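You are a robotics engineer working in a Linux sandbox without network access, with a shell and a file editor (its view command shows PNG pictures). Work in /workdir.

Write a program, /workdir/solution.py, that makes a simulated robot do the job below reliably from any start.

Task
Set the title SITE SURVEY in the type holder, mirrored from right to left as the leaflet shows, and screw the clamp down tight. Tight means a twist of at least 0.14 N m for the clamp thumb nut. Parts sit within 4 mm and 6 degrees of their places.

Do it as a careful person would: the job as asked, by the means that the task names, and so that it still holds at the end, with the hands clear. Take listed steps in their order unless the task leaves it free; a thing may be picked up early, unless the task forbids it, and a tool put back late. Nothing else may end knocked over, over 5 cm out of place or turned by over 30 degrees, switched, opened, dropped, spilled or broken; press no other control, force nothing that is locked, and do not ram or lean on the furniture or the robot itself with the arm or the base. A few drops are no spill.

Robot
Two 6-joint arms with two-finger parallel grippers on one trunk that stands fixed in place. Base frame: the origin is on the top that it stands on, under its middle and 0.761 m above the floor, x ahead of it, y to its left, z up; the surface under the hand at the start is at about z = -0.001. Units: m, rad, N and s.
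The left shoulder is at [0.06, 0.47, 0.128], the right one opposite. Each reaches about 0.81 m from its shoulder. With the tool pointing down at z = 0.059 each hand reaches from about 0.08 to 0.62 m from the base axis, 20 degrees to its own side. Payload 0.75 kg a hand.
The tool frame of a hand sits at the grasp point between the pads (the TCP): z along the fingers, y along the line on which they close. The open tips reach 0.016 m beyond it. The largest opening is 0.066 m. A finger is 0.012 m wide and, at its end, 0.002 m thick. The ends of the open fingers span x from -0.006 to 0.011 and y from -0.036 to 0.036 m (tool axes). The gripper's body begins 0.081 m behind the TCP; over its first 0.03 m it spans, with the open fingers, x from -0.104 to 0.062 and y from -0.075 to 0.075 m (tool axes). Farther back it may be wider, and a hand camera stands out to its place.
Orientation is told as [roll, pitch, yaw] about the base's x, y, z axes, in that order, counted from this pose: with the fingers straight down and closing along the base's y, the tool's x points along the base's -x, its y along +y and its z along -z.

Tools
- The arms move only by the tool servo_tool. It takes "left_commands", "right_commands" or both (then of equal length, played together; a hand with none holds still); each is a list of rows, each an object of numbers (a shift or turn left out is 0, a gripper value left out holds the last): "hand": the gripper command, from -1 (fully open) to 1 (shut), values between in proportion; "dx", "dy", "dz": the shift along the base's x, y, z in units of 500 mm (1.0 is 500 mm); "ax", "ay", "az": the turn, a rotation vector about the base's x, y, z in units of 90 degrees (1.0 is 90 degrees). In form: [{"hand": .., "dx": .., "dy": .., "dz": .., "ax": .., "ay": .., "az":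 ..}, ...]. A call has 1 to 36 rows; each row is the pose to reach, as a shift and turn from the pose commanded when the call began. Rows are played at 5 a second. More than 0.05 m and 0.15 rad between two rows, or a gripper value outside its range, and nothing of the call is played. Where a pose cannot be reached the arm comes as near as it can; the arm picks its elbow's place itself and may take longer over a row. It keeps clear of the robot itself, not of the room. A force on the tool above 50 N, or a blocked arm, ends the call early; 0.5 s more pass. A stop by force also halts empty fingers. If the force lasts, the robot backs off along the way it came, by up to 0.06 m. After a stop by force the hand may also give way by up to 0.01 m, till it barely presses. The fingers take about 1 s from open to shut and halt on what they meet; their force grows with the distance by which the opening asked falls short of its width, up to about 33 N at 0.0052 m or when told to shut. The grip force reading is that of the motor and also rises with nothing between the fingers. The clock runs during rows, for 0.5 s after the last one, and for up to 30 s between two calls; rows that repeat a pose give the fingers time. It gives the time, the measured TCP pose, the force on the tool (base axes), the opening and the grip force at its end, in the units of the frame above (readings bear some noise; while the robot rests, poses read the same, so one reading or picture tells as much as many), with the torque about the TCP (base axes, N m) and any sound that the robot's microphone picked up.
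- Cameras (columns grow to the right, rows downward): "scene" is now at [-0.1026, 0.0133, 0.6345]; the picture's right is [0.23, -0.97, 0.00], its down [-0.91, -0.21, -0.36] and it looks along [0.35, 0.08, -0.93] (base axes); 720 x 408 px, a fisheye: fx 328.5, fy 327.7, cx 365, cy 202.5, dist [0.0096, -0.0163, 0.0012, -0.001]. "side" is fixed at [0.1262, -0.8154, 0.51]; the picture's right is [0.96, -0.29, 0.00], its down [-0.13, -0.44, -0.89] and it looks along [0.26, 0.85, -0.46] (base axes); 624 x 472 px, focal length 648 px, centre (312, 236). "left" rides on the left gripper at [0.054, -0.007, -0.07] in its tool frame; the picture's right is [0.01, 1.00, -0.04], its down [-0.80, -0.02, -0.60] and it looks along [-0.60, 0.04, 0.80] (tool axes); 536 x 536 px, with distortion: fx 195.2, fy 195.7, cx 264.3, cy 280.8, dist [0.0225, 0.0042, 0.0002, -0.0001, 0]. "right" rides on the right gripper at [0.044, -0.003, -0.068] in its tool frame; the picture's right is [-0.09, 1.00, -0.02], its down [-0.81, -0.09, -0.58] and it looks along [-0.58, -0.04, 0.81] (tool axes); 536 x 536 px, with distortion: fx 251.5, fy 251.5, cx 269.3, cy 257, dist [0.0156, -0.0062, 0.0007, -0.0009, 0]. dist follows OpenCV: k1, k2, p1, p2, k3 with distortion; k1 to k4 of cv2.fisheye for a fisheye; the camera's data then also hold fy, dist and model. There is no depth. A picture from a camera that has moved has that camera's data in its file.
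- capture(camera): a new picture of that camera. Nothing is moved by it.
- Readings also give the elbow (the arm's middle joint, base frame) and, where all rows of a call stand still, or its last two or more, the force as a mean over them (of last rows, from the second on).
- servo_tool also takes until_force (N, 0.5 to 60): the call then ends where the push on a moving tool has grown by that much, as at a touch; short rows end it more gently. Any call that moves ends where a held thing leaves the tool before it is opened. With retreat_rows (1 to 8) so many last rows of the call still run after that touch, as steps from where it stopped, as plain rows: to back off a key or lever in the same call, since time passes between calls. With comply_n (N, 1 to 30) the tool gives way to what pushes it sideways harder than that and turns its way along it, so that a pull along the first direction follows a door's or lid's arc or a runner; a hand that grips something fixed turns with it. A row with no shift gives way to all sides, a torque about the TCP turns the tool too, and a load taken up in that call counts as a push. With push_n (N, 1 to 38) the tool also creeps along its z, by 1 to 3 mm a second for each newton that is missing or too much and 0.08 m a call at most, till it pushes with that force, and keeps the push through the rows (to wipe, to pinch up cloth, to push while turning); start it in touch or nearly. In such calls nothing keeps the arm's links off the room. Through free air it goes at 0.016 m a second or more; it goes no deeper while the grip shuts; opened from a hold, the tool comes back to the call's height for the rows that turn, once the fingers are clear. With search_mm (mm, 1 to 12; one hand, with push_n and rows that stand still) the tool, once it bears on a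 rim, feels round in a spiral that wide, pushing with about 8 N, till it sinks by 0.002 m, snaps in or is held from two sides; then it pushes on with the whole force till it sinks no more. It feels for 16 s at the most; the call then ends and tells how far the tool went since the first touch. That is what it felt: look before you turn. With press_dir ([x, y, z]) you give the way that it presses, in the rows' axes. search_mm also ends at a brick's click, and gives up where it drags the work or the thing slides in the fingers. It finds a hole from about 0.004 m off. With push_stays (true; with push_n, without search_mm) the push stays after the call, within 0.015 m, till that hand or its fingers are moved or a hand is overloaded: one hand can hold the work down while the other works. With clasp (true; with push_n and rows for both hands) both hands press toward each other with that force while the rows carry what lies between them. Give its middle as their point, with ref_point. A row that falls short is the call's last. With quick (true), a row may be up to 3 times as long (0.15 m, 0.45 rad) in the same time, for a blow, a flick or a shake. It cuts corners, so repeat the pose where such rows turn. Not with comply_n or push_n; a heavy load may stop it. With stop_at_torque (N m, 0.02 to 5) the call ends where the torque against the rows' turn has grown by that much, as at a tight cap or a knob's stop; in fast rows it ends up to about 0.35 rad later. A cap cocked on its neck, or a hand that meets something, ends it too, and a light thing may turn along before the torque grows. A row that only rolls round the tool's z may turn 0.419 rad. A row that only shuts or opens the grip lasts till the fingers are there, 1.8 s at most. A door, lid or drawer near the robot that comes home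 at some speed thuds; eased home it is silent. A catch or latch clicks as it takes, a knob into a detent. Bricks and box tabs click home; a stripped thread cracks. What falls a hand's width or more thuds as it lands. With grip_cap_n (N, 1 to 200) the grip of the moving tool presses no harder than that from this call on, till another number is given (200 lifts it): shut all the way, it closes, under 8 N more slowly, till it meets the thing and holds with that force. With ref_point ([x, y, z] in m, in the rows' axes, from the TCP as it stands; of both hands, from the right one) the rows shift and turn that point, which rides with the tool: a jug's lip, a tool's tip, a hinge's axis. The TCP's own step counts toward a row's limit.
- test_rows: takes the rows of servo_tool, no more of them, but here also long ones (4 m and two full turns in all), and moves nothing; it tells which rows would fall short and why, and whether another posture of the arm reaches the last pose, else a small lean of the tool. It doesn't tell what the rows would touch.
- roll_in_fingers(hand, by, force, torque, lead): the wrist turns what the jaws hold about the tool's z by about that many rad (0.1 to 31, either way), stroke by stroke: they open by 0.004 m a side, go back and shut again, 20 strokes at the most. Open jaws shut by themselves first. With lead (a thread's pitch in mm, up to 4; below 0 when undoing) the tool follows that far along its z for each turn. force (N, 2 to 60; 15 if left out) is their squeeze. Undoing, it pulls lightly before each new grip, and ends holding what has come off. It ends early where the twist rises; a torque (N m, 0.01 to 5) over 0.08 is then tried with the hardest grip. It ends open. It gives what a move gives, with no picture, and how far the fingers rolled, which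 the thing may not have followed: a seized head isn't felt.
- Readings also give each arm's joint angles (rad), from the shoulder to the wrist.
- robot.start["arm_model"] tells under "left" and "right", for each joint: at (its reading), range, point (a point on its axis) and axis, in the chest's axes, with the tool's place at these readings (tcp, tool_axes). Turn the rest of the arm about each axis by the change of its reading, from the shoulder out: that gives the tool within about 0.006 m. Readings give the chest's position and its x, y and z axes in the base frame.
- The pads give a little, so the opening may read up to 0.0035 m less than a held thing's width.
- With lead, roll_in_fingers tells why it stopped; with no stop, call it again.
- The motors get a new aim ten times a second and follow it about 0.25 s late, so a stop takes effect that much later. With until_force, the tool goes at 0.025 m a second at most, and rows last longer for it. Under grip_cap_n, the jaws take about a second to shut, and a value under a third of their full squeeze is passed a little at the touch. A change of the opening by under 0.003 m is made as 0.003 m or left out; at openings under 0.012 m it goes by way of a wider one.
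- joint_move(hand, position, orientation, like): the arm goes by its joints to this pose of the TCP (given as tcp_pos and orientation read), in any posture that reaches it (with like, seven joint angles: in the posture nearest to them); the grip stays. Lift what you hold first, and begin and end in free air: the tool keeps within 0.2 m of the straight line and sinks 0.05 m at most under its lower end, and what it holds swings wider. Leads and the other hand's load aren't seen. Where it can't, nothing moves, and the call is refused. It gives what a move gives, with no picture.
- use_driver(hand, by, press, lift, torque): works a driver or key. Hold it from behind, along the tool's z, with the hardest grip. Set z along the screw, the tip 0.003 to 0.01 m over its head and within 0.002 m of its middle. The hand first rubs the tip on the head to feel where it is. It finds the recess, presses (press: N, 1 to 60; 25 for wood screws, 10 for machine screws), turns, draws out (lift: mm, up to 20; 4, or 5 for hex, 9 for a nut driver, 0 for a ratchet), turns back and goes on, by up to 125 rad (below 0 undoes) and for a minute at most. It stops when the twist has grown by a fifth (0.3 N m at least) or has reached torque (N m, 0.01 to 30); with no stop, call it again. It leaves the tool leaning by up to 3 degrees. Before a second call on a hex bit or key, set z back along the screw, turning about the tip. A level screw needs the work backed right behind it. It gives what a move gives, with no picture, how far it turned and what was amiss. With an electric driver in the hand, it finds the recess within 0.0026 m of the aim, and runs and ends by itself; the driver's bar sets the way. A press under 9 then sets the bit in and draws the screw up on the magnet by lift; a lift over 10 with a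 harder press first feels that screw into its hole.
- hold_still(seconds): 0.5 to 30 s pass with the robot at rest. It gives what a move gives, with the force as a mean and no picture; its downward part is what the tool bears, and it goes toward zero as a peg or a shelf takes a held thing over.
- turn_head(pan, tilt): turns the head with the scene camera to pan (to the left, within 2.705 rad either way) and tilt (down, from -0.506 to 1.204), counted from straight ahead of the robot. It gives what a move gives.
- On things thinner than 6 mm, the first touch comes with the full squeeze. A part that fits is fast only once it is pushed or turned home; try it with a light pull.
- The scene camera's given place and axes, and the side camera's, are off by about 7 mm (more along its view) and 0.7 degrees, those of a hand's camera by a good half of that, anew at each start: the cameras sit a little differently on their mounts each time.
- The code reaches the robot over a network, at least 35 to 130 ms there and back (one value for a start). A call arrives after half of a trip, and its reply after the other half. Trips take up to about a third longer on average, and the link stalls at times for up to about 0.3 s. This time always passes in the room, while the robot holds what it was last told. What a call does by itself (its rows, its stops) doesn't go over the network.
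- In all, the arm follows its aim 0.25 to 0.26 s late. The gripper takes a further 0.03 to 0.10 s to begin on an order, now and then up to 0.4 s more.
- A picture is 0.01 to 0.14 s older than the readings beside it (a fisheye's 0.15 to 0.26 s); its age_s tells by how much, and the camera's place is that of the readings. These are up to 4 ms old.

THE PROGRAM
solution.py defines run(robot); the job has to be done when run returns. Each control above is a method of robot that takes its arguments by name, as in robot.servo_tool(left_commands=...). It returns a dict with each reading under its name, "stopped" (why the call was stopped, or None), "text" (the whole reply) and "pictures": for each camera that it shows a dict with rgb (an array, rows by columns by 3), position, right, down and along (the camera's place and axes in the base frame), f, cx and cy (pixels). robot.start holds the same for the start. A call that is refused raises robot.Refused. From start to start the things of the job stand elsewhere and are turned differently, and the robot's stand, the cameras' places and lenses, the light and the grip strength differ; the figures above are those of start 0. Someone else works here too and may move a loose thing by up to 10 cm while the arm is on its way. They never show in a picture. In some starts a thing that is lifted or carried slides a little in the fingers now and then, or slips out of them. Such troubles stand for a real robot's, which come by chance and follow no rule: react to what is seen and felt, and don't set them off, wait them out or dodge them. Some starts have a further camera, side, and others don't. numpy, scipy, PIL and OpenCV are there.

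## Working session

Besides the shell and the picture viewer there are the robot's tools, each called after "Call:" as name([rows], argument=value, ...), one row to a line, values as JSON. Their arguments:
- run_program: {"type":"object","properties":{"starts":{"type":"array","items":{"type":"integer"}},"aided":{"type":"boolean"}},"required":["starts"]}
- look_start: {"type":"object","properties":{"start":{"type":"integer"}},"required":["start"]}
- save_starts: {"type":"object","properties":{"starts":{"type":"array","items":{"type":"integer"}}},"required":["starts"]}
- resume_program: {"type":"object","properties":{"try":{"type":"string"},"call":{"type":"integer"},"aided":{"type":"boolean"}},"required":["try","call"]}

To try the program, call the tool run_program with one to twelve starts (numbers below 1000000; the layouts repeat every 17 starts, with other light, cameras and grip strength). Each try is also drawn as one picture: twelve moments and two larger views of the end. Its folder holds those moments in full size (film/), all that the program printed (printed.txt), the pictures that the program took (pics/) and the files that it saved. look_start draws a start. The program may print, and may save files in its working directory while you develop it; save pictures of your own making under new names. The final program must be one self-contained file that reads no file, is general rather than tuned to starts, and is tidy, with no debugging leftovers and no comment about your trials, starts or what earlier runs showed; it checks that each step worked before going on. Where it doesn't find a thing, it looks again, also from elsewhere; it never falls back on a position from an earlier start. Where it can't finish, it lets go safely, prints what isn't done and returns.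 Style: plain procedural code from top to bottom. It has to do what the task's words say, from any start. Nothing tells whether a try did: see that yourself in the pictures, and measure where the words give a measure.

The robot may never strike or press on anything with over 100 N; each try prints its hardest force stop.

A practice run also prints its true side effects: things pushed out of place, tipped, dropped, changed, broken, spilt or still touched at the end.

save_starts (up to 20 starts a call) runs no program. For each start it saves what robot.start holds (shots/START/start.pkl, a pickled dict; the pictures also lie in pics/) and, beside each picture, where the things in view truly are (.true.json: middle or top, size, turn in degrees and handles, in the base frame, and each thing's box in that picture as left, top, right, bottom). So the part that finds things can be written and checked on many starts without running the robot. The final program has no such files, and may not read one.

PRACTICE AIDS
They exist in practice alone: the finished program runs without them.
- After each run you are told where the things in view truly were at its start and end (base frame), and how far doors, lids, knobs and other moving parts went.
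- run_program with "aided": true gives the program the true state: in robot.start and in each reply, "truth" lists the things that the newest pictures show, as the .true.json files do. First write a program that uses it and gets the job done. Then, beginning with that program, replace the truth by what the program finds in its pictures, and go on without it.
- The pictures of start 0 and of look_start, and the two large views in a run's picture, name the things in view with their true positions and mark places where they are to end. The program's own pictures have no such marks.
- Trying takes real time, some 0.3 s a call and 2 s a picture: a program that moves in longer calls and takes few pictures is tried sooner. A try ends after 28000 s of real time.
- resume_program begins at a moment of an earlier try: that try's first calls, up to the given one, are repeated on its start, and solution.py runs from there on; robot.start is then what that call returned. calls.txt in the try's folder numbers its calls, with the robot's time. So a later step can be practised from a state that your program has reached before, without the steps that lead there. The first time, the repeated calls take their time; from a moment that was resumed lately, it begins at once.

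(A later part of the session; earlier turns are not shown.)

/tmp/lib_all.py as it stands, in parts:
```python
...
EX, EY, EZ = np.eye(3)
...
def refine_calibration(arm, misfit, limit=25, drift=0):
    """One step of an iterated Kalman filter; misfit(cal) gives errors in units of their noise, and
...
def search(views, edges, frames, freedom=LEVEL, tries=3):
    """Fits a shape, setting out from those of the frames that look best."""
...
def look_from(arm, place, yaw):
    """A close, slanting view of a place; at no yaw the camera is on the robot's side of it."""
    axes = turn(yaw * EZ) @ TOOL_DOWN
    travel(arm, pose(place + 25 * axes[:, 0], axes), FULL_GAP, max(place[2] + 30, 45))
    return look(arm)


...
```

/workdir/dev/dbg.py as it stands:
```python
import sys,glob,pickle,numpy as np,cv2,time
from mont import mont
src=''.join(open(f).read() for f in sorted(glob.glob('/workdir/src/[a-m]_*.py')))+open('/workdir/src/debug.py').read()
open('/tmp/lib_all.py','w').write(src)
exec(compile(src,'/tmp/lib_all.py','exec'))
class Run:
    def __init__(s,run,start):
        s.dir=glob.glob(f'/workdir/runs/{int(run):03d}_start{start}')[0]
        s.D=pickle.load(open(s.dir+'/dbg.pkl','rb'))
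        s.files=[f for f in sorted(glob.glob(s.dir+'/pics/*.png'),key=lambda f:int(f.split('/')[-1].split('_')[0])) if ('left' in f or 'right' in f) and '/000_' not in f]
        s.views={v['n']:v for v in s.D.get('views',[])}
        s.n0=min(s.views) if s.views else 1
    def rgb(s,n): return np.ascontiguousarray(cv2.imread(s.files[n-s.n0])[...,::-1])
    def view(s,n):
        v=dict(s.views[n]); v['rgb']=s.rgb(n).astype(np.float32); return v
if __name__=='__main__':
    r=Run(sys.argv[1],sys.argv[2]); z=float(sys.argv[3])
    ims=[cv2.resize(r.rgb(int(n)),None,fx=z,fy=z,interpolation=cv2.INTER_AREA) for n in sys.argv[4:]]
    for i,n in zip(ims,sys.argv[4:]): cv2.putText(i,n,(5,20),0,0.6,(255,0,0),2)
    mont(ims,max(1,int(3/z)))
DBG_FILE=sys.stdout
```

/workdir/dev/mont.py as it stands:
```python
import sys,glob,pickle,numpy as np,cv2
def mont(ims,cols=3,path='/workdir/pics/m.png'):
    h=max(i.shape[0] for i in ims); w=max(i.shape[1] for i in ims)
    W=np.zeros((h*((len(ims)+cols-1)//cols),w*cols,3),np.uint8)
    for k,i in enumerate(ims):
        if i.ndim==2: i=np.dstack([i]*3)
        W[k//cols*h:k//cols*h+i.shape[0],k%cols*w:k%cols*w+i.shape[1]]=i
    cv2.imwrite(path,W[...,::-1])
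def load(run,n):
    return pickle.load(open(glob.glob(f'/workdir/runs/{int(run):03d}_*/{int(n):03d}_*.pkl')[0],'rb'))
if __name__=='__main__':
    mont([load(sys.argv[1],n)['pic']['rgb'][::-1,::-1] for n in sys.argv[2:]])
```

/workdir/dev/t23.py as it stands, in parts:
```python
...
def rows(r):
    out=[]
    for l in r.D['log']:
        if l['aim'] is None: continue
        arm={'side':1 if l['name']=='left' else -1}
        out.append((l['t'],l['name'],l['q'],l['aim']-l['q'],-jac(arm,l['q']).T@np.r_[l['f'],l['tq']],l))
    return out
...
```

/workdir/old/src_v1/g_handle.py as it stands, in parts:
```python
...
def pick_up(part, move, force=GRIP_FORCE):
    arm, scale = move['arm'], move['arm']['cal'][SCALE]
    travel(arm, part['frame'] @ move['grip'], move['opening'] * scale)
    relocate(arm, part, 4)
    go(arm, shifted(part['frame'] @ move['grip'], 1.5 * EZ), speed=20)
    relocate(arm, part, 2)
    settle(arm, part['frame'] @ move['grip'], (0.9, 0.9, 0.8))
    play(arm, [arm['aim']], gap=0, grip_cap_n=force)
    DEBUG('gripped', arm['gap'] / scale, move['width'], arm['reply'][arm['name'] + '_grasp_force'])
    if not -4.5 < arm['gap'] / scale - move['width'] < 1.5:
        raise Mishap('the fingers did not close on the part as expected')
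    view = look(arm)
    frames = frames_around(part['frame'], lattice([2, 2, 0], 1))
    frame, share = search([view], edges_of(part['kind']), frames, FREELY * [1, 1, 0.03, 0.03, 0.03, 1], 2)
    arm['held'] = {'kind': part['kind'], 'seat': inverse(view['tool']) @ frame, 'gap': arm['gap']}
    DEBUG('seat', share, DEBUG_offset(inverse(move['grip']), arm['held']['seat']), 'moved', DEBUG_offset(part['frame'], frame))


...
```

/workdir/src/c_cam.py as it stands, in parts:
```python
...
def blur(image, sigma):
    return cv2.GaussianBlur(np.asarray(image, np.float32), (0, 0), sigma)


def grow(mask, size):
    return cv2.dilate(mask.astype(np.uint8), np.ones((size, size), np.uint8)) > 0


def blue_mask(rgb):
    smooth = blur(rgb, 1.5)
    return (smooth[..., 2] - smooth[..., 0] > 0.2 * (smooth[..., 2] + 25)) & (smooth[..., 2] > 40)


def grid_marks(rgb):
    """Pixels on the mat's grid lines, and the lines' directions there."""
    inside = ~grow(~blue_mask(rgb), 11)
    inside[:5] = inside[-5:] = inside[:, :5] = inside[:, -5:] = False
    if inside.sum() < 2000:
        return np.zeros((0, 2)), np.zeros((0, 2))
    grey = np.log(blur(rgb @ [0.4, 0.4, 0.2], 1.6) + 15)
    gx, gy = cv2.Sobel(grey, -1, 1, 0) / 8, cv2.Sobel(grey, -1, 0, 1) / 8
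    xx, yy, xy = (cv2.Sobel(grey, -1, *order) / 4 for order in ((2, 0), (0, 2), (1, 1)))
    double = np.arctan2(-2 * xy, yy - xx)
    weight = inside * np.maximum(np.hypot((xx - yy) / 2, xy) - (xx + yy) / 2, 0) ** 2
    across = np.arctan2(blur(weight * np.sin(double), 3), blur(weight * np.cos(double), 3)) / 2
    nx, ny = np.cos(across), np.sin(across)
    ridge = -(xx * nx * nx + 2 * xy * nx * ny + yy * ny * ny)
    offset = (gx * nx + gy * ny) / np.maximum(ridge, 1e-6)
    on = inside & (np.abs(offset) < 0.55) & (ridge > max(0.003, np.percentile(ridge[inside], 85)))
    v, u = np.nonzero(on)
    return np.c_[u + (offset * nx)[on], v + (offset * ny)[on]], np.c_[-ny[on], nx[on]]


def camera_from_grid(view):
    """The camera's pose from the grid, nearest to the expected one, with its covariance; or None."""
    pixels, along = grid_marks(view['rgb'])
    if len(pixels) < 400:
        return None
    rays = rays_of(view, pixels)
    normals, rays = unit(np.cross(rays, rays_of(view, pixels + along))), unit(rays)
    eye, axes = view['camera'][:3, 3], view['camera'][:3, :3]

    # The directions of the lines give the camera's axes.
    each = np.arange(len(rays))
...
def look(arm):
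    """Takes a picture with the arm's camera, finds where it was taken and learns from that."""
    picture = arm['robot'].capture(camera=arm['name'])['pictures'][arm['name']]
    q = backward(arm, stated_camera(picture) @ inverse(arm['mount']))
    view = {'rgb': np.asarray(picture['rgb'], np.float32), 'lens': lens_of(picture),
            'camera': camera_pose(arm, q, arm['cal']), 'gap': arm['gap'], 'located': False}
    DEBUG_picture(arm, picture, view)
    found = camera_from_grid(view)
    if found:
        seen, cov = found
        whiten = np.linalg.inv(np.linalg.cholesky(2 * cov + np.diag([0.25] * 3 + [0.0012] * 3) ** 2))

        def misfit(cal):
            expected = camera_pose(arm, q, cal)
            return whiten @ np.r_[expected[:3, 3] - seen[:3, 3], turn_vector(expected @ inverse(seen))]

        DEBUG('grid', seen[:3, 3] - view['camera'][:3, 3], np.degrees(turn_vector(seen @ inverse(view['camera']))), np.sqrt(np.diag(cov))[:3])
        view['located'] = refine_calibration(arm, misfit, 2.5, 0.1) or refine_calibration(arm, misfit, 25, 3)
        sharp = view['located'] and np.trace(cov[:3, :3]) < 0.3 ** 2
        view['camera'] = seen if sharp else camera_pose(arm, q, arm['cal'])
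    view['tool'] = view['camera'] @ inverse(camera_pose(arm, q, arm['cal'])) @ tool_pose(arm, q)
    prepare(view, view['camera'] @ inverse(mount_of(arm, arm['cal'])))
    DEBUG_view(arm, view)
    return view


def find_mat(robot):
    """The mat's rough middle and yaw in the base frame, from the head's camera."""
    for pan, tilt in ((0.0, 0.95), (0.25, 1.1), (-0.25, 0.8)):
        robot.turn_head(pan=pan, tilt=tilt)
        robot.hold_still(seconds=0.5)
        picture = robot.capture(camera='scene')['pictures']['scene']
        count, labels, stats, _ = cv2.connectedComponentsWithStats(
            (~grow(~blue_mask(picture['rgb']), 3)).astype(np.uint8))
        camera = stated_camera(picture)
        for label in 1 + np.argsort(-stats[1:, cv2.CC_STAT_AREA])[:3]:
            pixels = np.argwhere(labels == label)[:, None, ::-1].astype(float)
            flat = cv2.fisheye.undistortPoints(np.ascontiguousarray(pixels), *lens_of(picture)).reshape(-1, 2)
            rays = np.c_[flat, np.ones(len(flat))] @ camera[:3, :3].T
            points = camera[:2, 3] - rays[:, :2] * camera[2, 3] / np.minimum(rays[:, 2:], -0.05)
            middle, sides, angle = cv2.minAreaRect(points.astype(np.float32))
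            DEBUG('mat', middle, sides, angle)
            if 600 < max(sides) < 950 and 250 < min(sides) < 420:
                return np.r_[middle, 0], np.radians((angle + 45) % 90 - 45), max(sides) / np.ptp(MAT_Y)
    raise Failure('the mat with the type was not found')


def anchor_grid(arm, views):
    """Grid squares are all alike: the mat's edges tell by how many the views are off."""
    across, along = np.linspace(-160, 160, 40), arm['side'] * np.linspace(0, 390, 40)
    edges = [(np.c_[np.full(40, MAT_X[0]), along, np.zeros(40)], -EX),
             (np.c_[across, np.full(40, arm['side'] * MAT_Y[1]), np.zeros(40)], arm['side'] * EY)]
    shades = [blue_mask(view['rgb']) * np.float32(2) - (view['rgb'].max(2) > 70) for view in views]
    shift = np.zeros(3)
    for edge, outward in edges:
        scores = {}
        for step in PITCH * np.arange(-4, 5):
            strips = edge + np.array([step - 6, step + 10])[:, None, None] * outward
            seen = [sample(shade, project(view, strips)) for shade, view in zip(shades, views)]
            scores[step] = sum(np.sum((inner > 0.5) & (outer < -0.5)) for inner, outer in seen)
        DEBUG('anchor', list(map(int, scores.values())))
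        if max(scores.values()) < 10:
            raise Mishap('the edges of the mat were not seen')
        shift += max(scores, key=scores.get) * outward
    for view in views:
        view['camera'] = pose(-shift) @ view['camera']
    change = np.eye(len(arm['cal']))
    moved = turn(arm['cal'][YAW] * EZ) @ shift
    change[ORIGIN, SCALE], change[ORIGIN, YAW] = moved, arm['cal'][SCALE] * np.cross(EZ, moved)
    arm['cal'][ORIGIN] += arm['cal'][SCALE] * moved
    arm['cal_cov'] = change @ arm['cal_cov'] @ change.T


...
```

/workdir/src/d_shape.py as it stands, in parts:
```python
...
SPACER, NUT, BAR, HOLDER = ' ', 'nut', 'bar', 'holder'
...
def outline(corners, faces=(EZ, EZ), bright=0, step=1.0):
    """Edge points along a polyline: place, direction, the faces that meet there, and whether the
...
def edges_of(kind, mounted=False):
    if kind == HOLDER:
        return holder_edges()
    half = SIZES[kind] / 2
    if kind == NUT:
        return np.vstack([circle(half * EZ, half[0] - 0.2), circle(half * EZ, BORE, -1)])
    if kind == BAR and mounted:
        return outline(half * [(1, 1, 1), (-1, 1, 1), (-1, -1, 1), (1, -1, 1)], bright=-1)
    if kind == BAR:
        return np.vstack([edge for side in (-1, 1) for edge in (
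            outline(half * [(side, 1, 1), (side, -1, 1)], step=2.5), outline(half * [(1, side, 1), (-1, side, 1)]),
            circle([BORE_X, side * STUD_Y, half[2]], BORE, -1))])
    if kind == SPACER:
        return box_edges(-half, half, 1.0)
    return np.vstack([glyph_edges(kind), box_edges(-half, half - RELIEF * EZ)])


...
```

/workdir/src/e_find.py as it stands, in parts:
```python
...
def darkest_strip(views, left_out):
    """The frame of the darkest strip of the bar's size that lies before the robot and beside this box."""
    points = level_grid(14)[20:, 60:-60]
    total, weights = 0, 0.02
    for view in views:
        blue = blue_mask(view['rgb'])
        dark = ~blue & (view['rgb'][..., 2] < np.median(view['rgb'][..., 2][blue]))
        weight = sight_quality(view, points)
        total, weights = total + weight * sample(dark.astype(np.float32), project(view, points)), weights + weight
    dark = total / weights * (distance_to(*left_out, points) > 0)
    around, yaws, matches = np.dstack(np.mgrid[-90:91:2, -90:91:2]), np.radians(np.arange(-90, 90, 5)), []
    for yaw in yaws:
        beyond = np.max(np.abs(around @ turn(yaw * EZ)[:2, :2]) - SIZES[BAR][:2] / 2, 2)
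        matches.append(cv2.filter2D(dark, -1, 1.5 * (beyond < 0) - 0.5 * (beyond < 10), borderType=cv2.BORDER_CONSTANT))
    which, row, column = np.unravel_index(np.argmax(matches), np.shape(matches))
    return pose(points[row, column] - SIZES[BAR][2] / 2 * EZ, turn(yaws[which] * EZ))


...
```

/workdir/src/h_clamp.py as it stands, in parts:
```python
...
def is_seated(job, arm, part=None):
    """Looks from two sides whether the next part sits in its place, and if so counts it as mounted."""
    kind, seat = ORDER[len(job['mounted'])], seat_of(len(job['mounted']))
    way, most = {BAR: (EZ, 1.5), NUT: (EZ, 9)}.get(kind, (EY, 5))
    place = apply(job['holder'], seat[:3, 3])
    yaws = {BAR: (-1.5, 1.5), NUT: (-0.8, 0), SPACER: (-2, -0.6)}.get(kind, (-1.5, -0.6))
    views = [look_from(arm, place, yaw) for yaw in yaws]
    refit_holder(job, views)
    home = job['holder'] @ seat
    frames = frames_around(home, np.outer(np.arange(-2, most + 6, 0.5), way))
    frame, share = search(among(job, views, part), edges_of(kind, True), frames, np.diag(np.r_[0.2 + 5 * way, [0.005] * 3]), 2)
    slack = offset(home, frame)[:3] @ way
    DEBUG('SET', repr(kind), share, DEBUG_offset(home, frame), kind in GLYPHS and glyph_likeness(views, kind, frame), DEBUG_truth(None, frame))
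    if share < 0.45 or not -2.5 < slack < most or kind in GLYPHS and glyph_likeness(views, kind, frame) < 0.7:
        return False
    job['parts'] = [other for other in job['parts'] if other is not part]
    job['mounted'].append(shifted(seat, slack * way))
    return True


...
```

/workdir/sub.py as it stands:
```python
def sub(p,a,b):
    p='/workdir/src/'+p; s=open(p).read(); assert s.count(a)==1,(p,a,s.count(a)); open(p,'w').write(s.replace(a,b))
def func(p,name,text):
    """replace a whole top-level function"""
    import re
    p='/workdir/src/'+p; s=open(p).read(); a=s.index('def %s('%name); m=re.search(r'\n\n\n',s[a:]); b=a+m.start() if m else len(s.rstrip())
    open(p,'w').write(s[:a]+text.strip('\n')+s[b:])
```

View /workdir/pics/m.png

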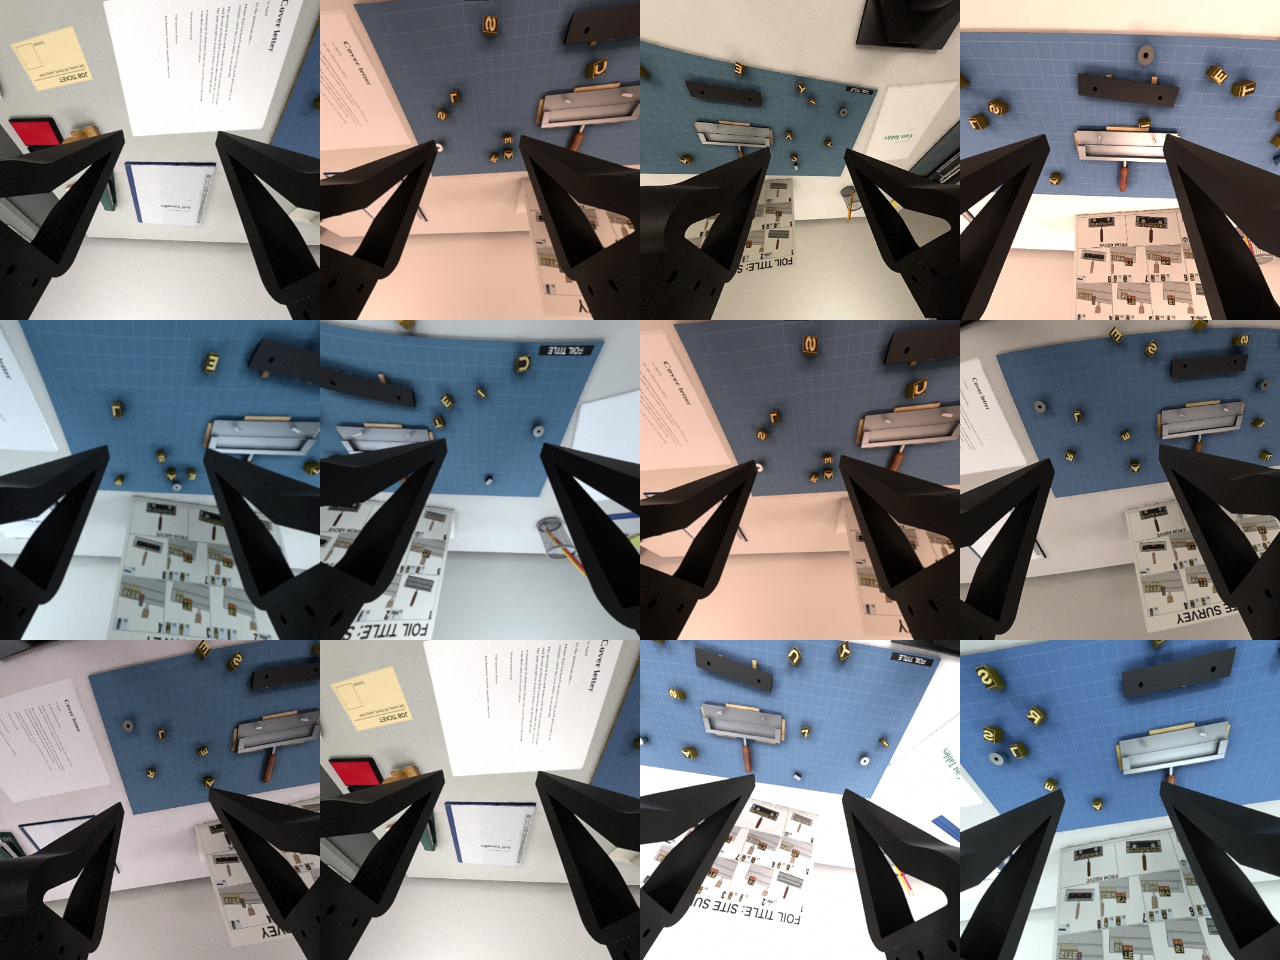

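```bash
cd /workdir && python3 - <<'E'
from sub import *
func('c_cam.py','blue_mask','''
def blueness(rgb):
    smooth = blur(rgb, 1.5)
    return np.where(smooth[..., 2] > 40, (smooth[..., 2] - smooth[..., 0]) / (smooth[..., 2] + 25), -1)


def mat_blueness(rgb):
    """The least blueness that counts as mat for a camera, from a picture that shows much of the mat."""
    return np.percentile(blueness(rgb), 96) - 0.13
''')
sub('c_cam.py','def grid_marks(rgb):','def grid_marks(view):')
sub('c_cam.py','~grow(~blue_mask(rgb), 11)',"~grow(~view['mat'], 11)")
sub('c_cam.py','blur(rgb @ [0.4',"blur(view['rgb'] @ [0.4")
sub('c_cam.py',"grid_marks(view['rgb'])","grid_marks(view)")
sub('c_cam.py',"""'gap': arm['gap'], 'located': False}
""","""'gap': arm['gap']}
    view['mat'] = blueness(view['rgb']) > arm.setdefault('mat_blueness', mat_blueness(view['rgb']))
""")
sub('c_cam.py',"""        view['located'] = refine_calibration(arm, misfit, 2.5, 0.1) or refine_calibration(arm, misfit, 25, 3)
        sharp = view['located'] and""","""        believed = refine_calibration(arm, misfit, 2.5, 0.1) or refine_calibration(arm, misfit, 25, 3)
        sharp = believed and""")
sub('c_cam.py',"""        count, labels, stats, _ = cv2.connectedComponentsWithStats(
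            (~grow(~blue_mask(picture['rgb']), 3)).astype(np.uint8))
""","""        blue = ~grow(blueness(picture['rgb']) < mat_blueness(picture['rgb']), 3)
        _, labels, stats, _ = cv2.connectedComponentsWithStats(blue.astype(np.uint8))
""")
sub('c_cam.py',"blue_mask(view['rgb']) * np.float32(2)","view['mat'] * np.float32(2)")
sub('e_find.py',"""        blue = blue_mask(view['rgb'])
        dark = ~blue & (view['rgb'][..., 2] < np.median(view['rgb'][..., 2][blue]))
""","""        dark = ~view['mat'] & (view['rgb'][..., 2] < np.median(view['rgb'][view['mat'], 2]))
""")
sub('d_shape.py',"""        return outline(half * [(1, 1, 1), (-1, 1, 1), (-1, -1, 1), (1, -1, 1)], bright=-1)
""","""        return np.vstack([outline(half * [(side * 0.8, side, 1), (-side * 0.8, side, 1)], bright=-1, step=0.5)
                          for side in (-1, 1)])
""")
sub('h_clamp.py',"[look_from(arm, place, yaw) for yaw in yaws]","[look_from(arm, place + (kind == BAR) * 50 * yaw * EY, yaw) for yaw in yaws]")
s=open('/workdir/dev/dbg.py').read().replace("astype(np.float32); return v","astype(np.float32); v['mat']=blueness(v['rgb'])>v['arm'].get('mat_blueness',0.2); return v"); open('/workdir/dev/dbg.py','w').write(s)
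E
grep -n "blue_mask\|located" src/[a-m]_*.py; W=170 ./lg 23 15 | awk -F'[][ ]' '$2>=140' | grep -av "twist\|refit\|stock\|strays\|holder\|checkpoint" | head -40; W=200 ./lg 23 14 'MISHAP\|inspect\|tumbled\|SET\|MOVE\|slid' | head -50
```

```text
[140 622] nut 31.793 0.858 TRUE clamp thumb nut [0.7 0.7 0.7] yaw 2 tilt 0
[140 624] grip [4 0.3 18.9] 20.7 0.1
[140 628] stroke 0.16
[141 632] nut 31.009 0.876 TRUE clamp thumb nut [0.8 0.1 0.5] yaw 66 tilt 0
[141 635] grip [4.9 -0.2 18.9] 19.3 0.1
[141 638] stroke 0.17
[142 643] nut 30.044 0.839 TRUE clamp thumb nut [0.7 0.6 0.4] yaw 128 tilt 0
[142 645] grip [3.5 0.3 20.] 20.7 0.1
[142 649] stroke 0.16
[143 653] nut 29.296 0.83 TRUE clamp thumb nut [0.7 0.7 0.1] yaw 191 tilt 0
[143 656] grip [3.7 0.3 20.2] 19.9 0.1
[144 675] nut 28.752 0.848 TRUE clamp thumb nut [1.1 0.9 -0.3] yaw 259 tilt 0
[144 678] grip [2.7 0.4 21.4] 20.2 0.1
[145 696] nut 27.843 0.865 TRUE clamp thumb nut [1.4 0.9 0.6] yaw -26 tilt 0
[145 699] grip [3.3 0.3 21.1] 19.3 0.1
[146 702] nut 27.848 0.942 TRUE clamp thumb nut [1 0.9 -0.4] yaw -40 tilt 0
[146 702] MOVE 'nut' right cost 0.439 lean [0 0.] j3 [2.05 1.05] opening 38.0 [-38.01 -315.16 10.] to [-19.24 -51.5 39.]
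[147 714] relocate 'nut' 0.928 [0 0.1 0 0 0 -4.7]
[148 716] relocate 'nut' 0.872 [-0.1 0 0 0 0 -1.5]
[148 718] gripped 20.18 22.0 17.3 [0.3 0.8 -0.5 0.2 0.1 0.]
[149 718] seat 0.889 [0.7 0 -0.6 -0.1 0.1 0.2] moved [0.4 1 0 0 0 -0.]
[150 726] hold 0.894 [0 0 0 0 0 -0.] at [-19.1 -51 48.2 0.4 0.1 179.4] gap 19.9 TRUE clamp thumb nut [-0.1 1.3 -0.5] yaw 194 tilt 0
[151 727] hold 0.917 [0 0 0 0 0 -0.] at [-20.3 -51.9 43.4 0.1 0 179.3] gap 19.9 TRUE clamp thumb nut [-0.2 0.3 0.2] yaw 194 tilt 0
[151 731] lower -0.359 [0.2 1 0.4 0.2 -0.2 -0.] [4.7, 5.3, 0.3]
[151 732] lower -0.337 [0.8 0.7 0.3 0.2 -0.3 0.] [2.1, 0.7, 1.2]
[151 733] lower 4.074 [0 -0.1 -4.1 -0.5 0.3 -0.] [-7.3, -11.0, -0.9]
[152 733] hold 0.944 [0 0 0 0 -0.1 -0.] at [-19.3 -51.5 34.7 0.5 0.8 179.5] gap 19.9 TRUE clamp thumb nut [0 0.7 -0.3] yaw 195 tilt 0
[152 737] started [-0.1 0 -4.6 0.1 0.2 -79.1] [5.7, 9.5, 1.5]
[154 744] SET 'nut' 0.972 [0.1 0.2 7.1 -0.1 0 -0.] False TRUE clamp thumb nut [-0.1 0.8 -0.1] yaw 117 tilt 0
[155 755] nut 34.382 0.244 TRUE clamp thumb nut [-0.4 2 0.1] yaw 117 tilt 0
[155 755] MISHAP the nut is not seen on its stud
[177 823] SET 'nut' 0.97 [0.1 0.1 7.2 0 0 -0.] False TRUE clamp thumb nut [0 0.8 -0.1] yaw 117 tilt 0
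[178 833] nut 34.267 0.27 TRUE clamp thumb nut [-0.3 1.8 0.2] yaw 117 tilt 0
[178 833] MISHAP the nut is not seen on its stud
[200 902] SET 'nut' 0.97 [0.1 0.1 7.2 -0.1 0 -0.] False TRUE clamp thumb nut [0 0.8 -0.1] yaw 117 tilt 0
[201 912] nut 34.256 0.246 TRUE clamp thumb nut [-0.4 2 0.2] yaw 117 tilt 0
[201 912] MISHAP the nut is not seen on its stud
[223 981] SET 'nut' 0.97 [0.1 0.2 7.1 -0.1 0 -0.] False TRUE clamp thumb nut [-0.1 0.7 -0.1] yaw 117 tilt 0
[224 991] nut 34.258 0.28 TRUE clamp thumb nut [-0.4 1.8 0.2] yaw 117 tilt 0
[224 991] MISHAP the nut is not seen on its stud
[20 51] MOVE 'S' right cost 0.424 lean [0 0.] j3 [1.66 0.91] opening 37.0 [67.45 -302.17 11.6] to [10.52 -74.85 21.]
[27 90] SET 'S' 0.808 [-0.4 0.1 0.1 0 -0.2 -0.] 0.899 TRUE s [-1.9 0 1.1] yaw 179 tilt 0
[27 90] MOVE 'I' left cost 0.401 lean [4 4.] j3 [2.42 0.99] opening 37.0 [-101.92 327.05 11.6] to [10.46 -62.96 21.]
[34 129] SET 'I' 0.783 [0 -0.1 0.1 0 0 -0.] 0.89 TRUE i [0.6 0.3 1.1] yaw 180 tilt 0
[34 129] MOVE 'T' left cost 0.381 lean [0 0.] j3 [2.13 0.93] opening 37.0 [-158.46 131.01 11.6] to [10.85 -50.82 21.]
[38 141] slid? 0.428 0.915 [-0.1 0 2.9 0.1 -1.4 -0.1]
[41 159] SET 'T' 0.802 [0 -0.2 0.1 0 0 -0.] 0.918 TRUE t [0.2 0.7 1.] yaw 0 tilt 0
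[41 159] MOVE 'E' right cost 0.624 lean [8 8.] j3 [1.34 0.85] opening 32.0 [83.5 -201.55 11.6] to [10.85 -36.11 21.]
[48 195] SET 'E' 0.808 [-0.4 0.6 0.1 0 -0.2 -0.] 0.899 TRUE e [-1.2 0.7 1.1] yaw -1 tilt 0
[48 195] MOVE ' ' left cost 0.322 lean [0 0.] j3 [2.07 1.11] opening 37.0 [-56.11 181.66 9.4] to [10.92 -24.02 18.8]
[55 238] SET ' ' 0.729 [-0.1 0.2 0 0 0 -0.] False TRUE word spacer [0.4 1.2 1.2] yaw 0 tilt 0
[55 238] MOVE 'S' left cost 0.705 lean [8 8.] j3 [0.75 1.32] opening 37.0 [-77.99 -136.01 11.6] to [11.02 -11.42 21.]
[62 270] SET 'S' 0.826 [0 0.2 0.1 0 0 -0.] 0.888 TRUE s [0 0.9 1.] yaw 0 tilt 0
[62 270] MOVE 'U' left cost 0.332 lean [0 0.] j3 [1.54 1.25] opening 37.0 [89.62 167.12 11.6] to [10.92 4.67 21.]
[65 282] MISHAP the left arm was stopped: stopped in row 6 (left hand): the held thing left the tool; the commanded pose is now the measured one
[85 335] MOVE 'U' left cost 0.333 lean [0 0.] j3 [1.54 1.25] opening 37.0 [89.44 163.89 11.6] to [10.97 4.54 21.]
[92 381] SET 'U' 0.812 [0 0.1 0.1 0 0 -0.] 0.885 TRUE u [-0.5 1 1.] yaw 0 tilt 0
[92 381] MOVE 'R' left cost 0.31 lean [0 0.] j3 [1.61 1.32] opening 37.0 [-198.65 -22.97 5.6] to [10.92 21.19 21.]
[95 394] MISHAP the left arm was stopped: stopped in row 8 (left hand): the held thing left the tool; the commanded pose is now the measured one
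[117 463] SET 'R' 0.254 [0 0.2 0 0 0 0.] 0.021 TRUE u [-0.5 -15.9 1.1] yaw 0 tilt 0
[122 481] tumbled R 0.732 [0.82 0.57 -0.1 0 -0.05 0.02 -0.01 0.09]
[122 481] inspect [-192 -2 6.] 0.888 ('R', array([-190 , -1.4, 2.5, 34.3, 108.8, 105.3]), 'TRUE r [-0.9 -3.9 -0.4] yaw -38 tilt 90')
[122 481] MOVE 'R' left cost 3.425 lean [46.73 45.] j3 [2.07 1.29] opening 32.0 [-190.01 -1.38 2.55] to [-140 -110 11.6]
[128 504] MOVE 'R' left cost 0.42 lean [0 0.] j3 [1.04 1.32] opening 37.0 [-139.52 -109.57 11.6] to [10.92 21.22 21.]
[135 546] SET 'R' 0.818 [-0.1 0 0.1 0 -0.1 -0.] 0.908 TRUE r [-1.1 1.3 1.] yaw 0 tilt 0
[135 546] MOVE 'V' left cost 0.899 lean [12 12.] j3 [0.81 1.55] opening 37.0 [-13.95 -130.08 11.6] to [10.93 38.45 21.]
[139 562] MISHAP the left arm was stopped: stopped in row 14 (left hand): the held thing left the tool; the commanded pose is now the measured one
[161 631] SET 'V' 0.244 [0 7.1 0 0 0 0.] 0.167 TRUE v [-2 3.3 0.1] yaw 90 tilt 90
[166 649] tumbled V 0.825 [-0.07 -0.05 0.22 0.34 -0.27 -0.21 0.27 0.8]
[166 649] inspect [7.69 45.34 19.4] 0.975 ('V', array([10.8, 48.4, 20.3, -89.9, 7.3, 6.5]), 'TRUE v [-1.9 0.5 0.8] yaw 90 tilt 90')
[166 649] MISHAP no grip was found for the part 'V'
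[188 727] SET 'V' 0.256 [0.1 7.1 0 0 0 0.] 0.128 TRUE v [-2.1 3.2 0.1] yaw 90 tilt 90
[193 744] tumbled V 0.818 [-0.04 -0.06 0.14 0.36 -0.25 -0.2 0.29 0.83]
[193 744] inspect [10.78 48.4 19.4] 0.978 ('V', array([10.8, 48.3, 20.3, -90.1, 6.7, 6.6]), 'TRUE v [-1.9 0.5 0.8] yaw 90 tilt 90')
[193 744] MISHAP no grip was found for the part 'V'
[215 822] SET 'V' 0.25 [0.1 10.4 0 0 0 0.] 0.169 TRUE v [-2.1 0 0.1] yaw 90 tilt 90
[220 839] tumbled V 0.82 [-0.22 -0.16 0.21 0.83 -0.04 -0.05 0.18 0.37]
[220 839] inspect [10.83 48.35 19.4] 0.978 ('V', array([10.8, 48.3, 20.3, -90.2, 7 , 6.4]), 'TRUE v [-1.9 0.6 0.8] yaw 90 tilt 90')
[220 839] MISHAP no grip was found for the part 'V'
[242 917] SET 'V' 0.244 [0 10.3 0 0 0 0.] 0.179 TRUE v [-2 0.1 0.1] yaw 90 tilt 90
[247 934] tumbled V 0.836 [-0.2 -0.16 0.19 0.82 -0.03 -0.02 0.18 0.35]
[247 934] inspect [10.82 48.29 19.4] 0.991 ('V', array([10.8, 48.3, 20.3, -90.3, 7.3, 6.2]), 'TRUE v [-1.9 0.6 0.8] yaw 90 tilt 90')
[247 934] MISHAP no grip was found for the part 'V'
[269 1011] SET 'V' 0.249 [0 10.3 0 0 0 0.] 0.166 TRUE v [-2 0.1 0.1] yaw 90 tilt 90
[274 1028] tumbled V 0.829 [-0.06 -0.05 0.16 0.36 -0.25 -0.2 0.2 0.8]
[274 1028] inspect [10.79 48.29 19.4] 0.978 ('V', array([10.8, 48.4, 20.3, -89.9, 7 , 6.4]), 'TRUE v [-1.9 0.5 0.8] yaw 90 tilt 90')
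[274 1028] MISHAP no grip was found for the part 'V'
```

```bash
cd /workdir && grep -a '^\[15[2-5] ' runs/023_start15/log.txt | sed 's/  */ /g' | cut -c1-150; for s in 10 11 12 13 15; do grep -a '\] nut ' runs/023_start$s/log.txt | awk '{printf "%.1f/%.2f ", $4,$5}'; echo; done; cd dev; python3 dbg.py 23 15 1 155 144 139
```

```text
[152 733] grid [-0.16 0.14 0.01] [ 0.05 -0. -0.02] [0.04 0.04 0.02]
[152 733] grid chi 0.1 0.152
[152 733] hold 0.944 [ 0. -0. -0. -0. -0.1 -0. ] at [-19.3 -51.5 34.7 0.5 0.8 179.5] gap 19.9 TRUE clamp thumb nut [-0. 0.7 -0.3] yaw 195 tilt 0
[152 737] started [ -0.1 -0. -4.6 0.1 0.2 -79.1] [5.7, 9.5, 1.5]
[153 742] grid [ 0.16 0.31 -0.03] [ 0.02 0.02 -0.02] [0.04 0.04 0.03]
[153 742] grid chi 0.1 0.231
[154 744] grid [-0.04 -0. 0.02] [ 0.02 0.03 -0.02] [0.04 0.04 0.02]
[154 744] grid chi 0.1 0.065
[154 744] refit 0.819 [-0.3 0.2 0. 0. 0. -0.3]
[154 744] SET 'nut' 0.972 [ 0.1 0.2 7.1 -0.1 0. -0. ] False TRUE clamp thumb nut [-0.1 0.8 -0.1] yaw 117 tilt 0
[154 744] checkpoint 534
[155 755] grid [-0.09 0.13 0. ] [-0.06 0.04 -0.04] [0.07 0.05 0.03]
[155 755] grid chi 0.1 0.234
[155 755] refit 0.596 [ 0. -0.8 0. 0. 0. -0.2]
[155 755] nut 34.382 0.244 TRUE clamp thumb nut [-0.4 2. 0.1] yaw 117 tilt 0
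[155 755] MISHAP the nut is not seen on its stud
[155 755] checkpoint 542
34.3/0.83 34.0/0.81 33.2/0.80 32.4/0.84 31.7/0.85 30.9/0.86 30.1/0.84 29.2/0.83 28.4/0.83 28.7/0.87 34.5/0.90 34.6/0.87 33.7/0.88 33.0/0.85 32.0/0.85 31.2/0.87 30.4/0.87 29.6/0.86 28.8/0.88 28.2/0.52 
34.6/0.89 34.4/0.87 33.9/0.84 33.1/0.85 32.7/0.85 31.6/0.83 30.2/0.89 29.6/0.85 28.9/0.88 28.2/0.88 27.6/0.98 35.5/0.96 35.4/0.95 34.5/0.95 33.7/0.94 32.9/0.96 32.1/0.96 31.3/0.95 30.4/0.91 29.6/0.94 28.8/0.93 27.5/0.80 
33.0/0.92 33.0/0.88 32.2/0.86 31.4/0.88 30.5/0.85 29.8/0.83 28.9/0.85 28.0/0.97 33.4/0.97 33.2/0.95 32.3/0.95 31.4/0.95 30.7/0.94 29.8/0.94 28.9/0.94 28.3/0.97 
33.6/0.87 33.4/0.84 32.6/0.84 31.9/0.86 31.0/0.81 30.2/0.83 29.3/0.83 28.7/0.85 27.8/0.83 27.8/0.94 34.8/0.97 34.6/0.96 33.8/0.97 33.0/0.96 32.3/0.96 31.4/0.97 30.6/0.97 29.7/0.97 28.9/0.97 28.2/0.98 
34.3/0.84 34.4/0.88 33.5/0.88 32.6/0.89 31.8/0.86 31.0/0.88 30.0/0.84 29.3/0.83 28.8/0.85 27.8/0.86 27.8/0.94 34.4/0.24 34.3/0.27 34.3/0.25 34.3/0.28 34.3/0.27 34.4/0.27 
```

View /workdir/pics/m.png

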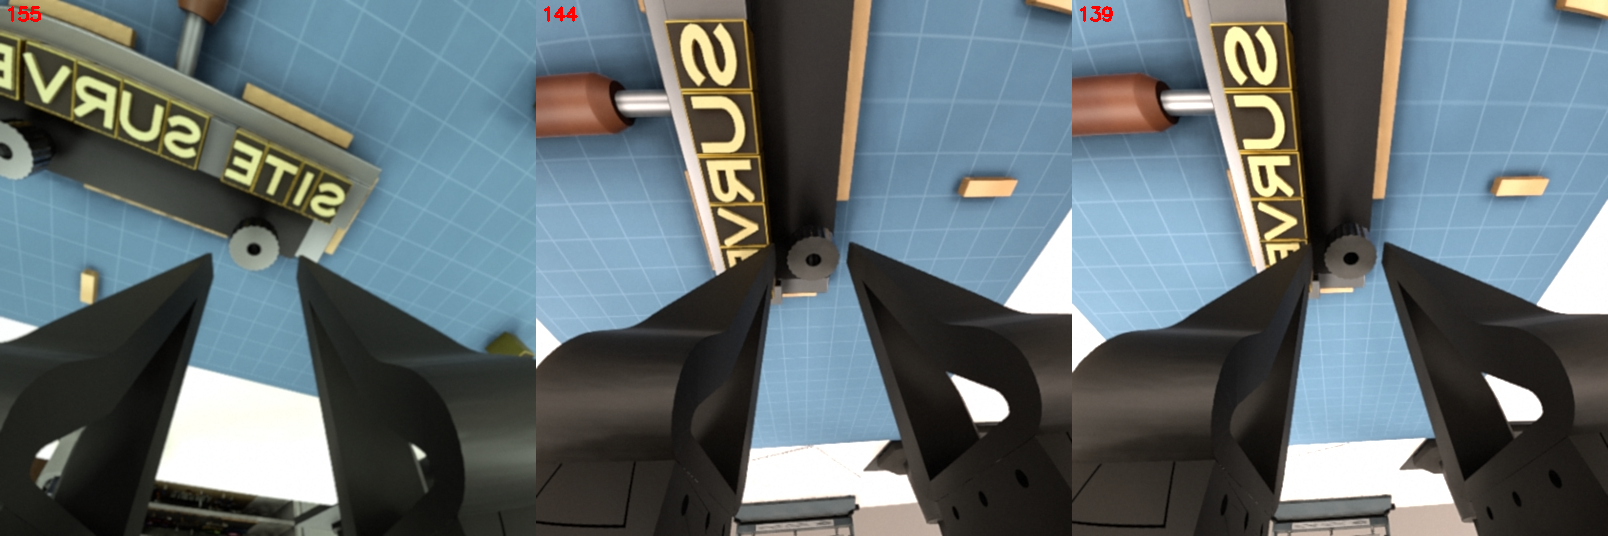

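```bash
cd /workdir && python3 - <<'E'
import glob,re
for f in sorted(glob.glob('runs/02[23]_start*/log.txt')):
    L=open(f).read().split('\n'); seq=[]
    for l in L+['x']:
        if ' twist ' in l: seq.append(l.split()[-3:-1])
        elif seq:
            if max(float(t) for r,t in seq)>0.12: print(f[5:-8],' '.join('%s:%s'%(r,t) for r,t in seq[-8:]))
            seq=[]
E
grep -ah "REPLY" runs/02[23]_start*/log.txt | cut -d' ' -f3- | cut -c1-150 | sed 's/[0-9.]\+/N/g' | sort | uniq -c | sort -rn | head
```

```text
022_start0 -1.7:0.02 -1.4:-0.04 -1.1:0.01 -0.8:-0.02 -0.5:-0.02 -0.2:-0.03 0.1:0.06 0.4:0.33
022_start0 -1.4:0.05 -1.1:0.02 -0.8:-0.04 -0.5:0.01 -0.2:-0.01 0.1:-0.02 0.4:0.07 0.7:0.25
022_start24 -0.2:-0.01 0.1:-0.01 0.4:-0.01 0.7:-0.03 1.0:0.01 1.3:0.03 1.6:0.2 1.7:0.25
022_start24 -0.2:-0.04 0.1:-0.02 0.4:0.0 0.7:0.0 1.0:0.01 1.3:-0.01 1.6:0.04 1.9:0.29
022_start24 -2.3:0.41
022_start25 -2.3:0.12 -2.2:0.24
022_start25 -2.3:0.04 -2.0:0.13 -1.9:0.18 -1.8:0.26
022_start3 -2.3:0.03 -2.0:-0.01 -1.7:0.02 -1.4:-0.03 -1.1:0.01 -0.8:0.16 -0.7:0.25
022_start3 -2.3:0.02 -2.0:0.03 -1.7:0.02 -1.4:-0.03 -1.1:0.02 -0.8:0.14 -0.7:0.29
023_start10 1.0:0.12 1.1:0.1 1.2:0.05 1.5:0.04 1.8:0.16 1.9:0.13 2.0:0.14 2.1:0.28
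023_start10 0.4:0.03 0.7:0.03 1.0:0.04 1.3:0.04 1.6:0.11 1.7:0.13 1.8:0.19 1.9:0.29
023_start11 -1.7:0.04 -1.4:0.01 -1.1:0.0 -0.8:0.01 -0.5:0.0 -0.2:0.02 0.1:0.14 0.2:0.25
023_start11 -1.9:0.03 -1.6:0.04 -1.3:-0.02 -1.0:0.04 -0.7:-0.01 -0.4:0.02 -0.1:0.04 0.2:0.37
023_start12 -0.2:0.01 0.1:0.02 0.4:-0.01 0.7:0.05 1.0:-0.02 1.3:0.02 1.6:0.2 1.7:0.31
023_start12 -0.2:0.06 0.1:-0.01 0.4:-0.01 0.7:0.0 1.0:0.01 1.3:0.0 1.6:0.23 1.7:0.38
023_start13 -1.1:-0.01 -0.8:0.02 -0.5:0.0 -0.2:0.04 0.1:0.05 0.4:0.13 0.5:0.07 0.8:0.26
023_start13 -1.1:-0.02 -0.8:0.02 -0.5:0.03 -0.2:0.02 0.1:-0.01 0.4:0.05 0.7:0.15 0.8:0.25
023_start15 -2.3:0.32
      2 REPLY stopped in row N (right hand): the held thing left the tool; the commanded pose is now the measured one ['stopped in row N (right hand): the hel
      2 REPLY stopped in row N (left hand): the held thing left the tool; the commanded pose is now the measured one ['stopped in row N (left hand): the held 
      2 REPLY stopped in row N (left hand): the held thing left the tool; the commanded pose is now the measured one ['stopped in row N (left hand): the hel
```

```bash
cd /workdir && python3 - <<'E'
import glob,re,numpy as np
np.set_printoptions(precision=2,suppress=True,linewidth=200)
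R=[]
for f in sorted(glob.glob('runs/02[23]_start*/log.txt')):
    L=[l for l in open(f) if '] grid' not in l]; rows=[]
    for i,l in enumerate(L):
        m=re.search(r'\[(\d+) .*refit (\S+) \[(.*)\]',l)
        if m:
            v=np.array(m.group(3).split(),float); ctx='SET' if 'SET' in L[i+1] else 'nut' if '] nut' in L[i+1] else 'barhold' if 'bar' in L[i-1] else 'nuthold' if 'nut' in L[i-1] else 'hold'
            rows.append([f[5:-8],int(m.group(1)),ctx,float(m.group(2)),v[[0,1,5]]])
    for i,r in enumerate(rows):
        med=np.median([q[4] for q in rows[max(0,i-4):i+5]],0); R.append(r[:4]+[r[4]-med,med])
for c in ('SET','hold','barhold','nuthold','nut'):
    Q=[r for r in R if r[2]==c]; print(c,len(Q),'share',np.percentile([r[3] for r in Q],[0,5,50]),'dev',np.percentile(np.abs([r[4] for r in Q]),[50,90,100],axis=0).T.tolist())
for r in R:
    if np.abs(r[4]).max()>0.65 and r[0]!='023_start15': print(r)
print(np.percentile([r[5] for r in R],[0,5,50,95,100],axis=0))
E
```

```text
SET 215 share [0.43 0.73 0.85] dev [[0.0, 0.10000000000000003, 0.8999999999999999], [0.04999999999999999, 0.19999999999999998, 0.4], [0.0, 0.1, 0.5]]
hold 155 share [0.72 0.77 0.86] dev [[0.09999999999999998, 0.2, 0.4], [0.09999999999999998, 0.2, 0.5], [0.0, 0.1, 0.2]]
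barhold 34 share [0. 0. 0.] dev [[0.0, 0.10000000000000002, 0.10000000000000003], [0.0, 0.0, 0.30000000000000004], [0.0, 0.1, 0.2]]
nuthold 21 share [0.81 0.84 0.89] dev [[0.09999999999999998, 0.6000000000000001, 0.8999999999999999], [0.2, 0.4, 0.5], [0.0, 0.1, 0.3]]
nut 182 share [0.6  0.68 0.86] dev [[0.0, 0.19999999999999998, 0.5], [0.0, 0.2, 1.1], [0.0, 0.1, 0.30000000000000004]]
['022_start24', 168, 'nut', 0.732, array([ 0. , -1.1,  0. ]), array([ 0.3, -0.4,  0. ])]
['023_start11', 133, 'nuthold', 0.849, array([ 0.8, -0.1, -0. ]), array([ 0.4, -0.4,  0. ])]
['023_start11', 135, 'nuthold', 0.845, array([ 0.9, -0.2, -0.3]), array([ 0.3, -0.4,  0. ])]
['023_start11', 138, 'SET', 0.861, array([0.9, 0. , 0. ]), array([ 0.3, -0.4,  0. ])]
['023_start11', 157, 'SET', 0.859, array([ 0.8, -0.1,  0. ]), array([-0.3,  0.5,  0. ])]
[[-0.6  -0.6  -0.3 ]
 [-0.4  -0.54 -0.2 ]
 [ 0.25 -0.3   0.  ]
 [ 0.4   0.4   0.1 ]
 [ 0.5   0.5   0.3 ]]
```

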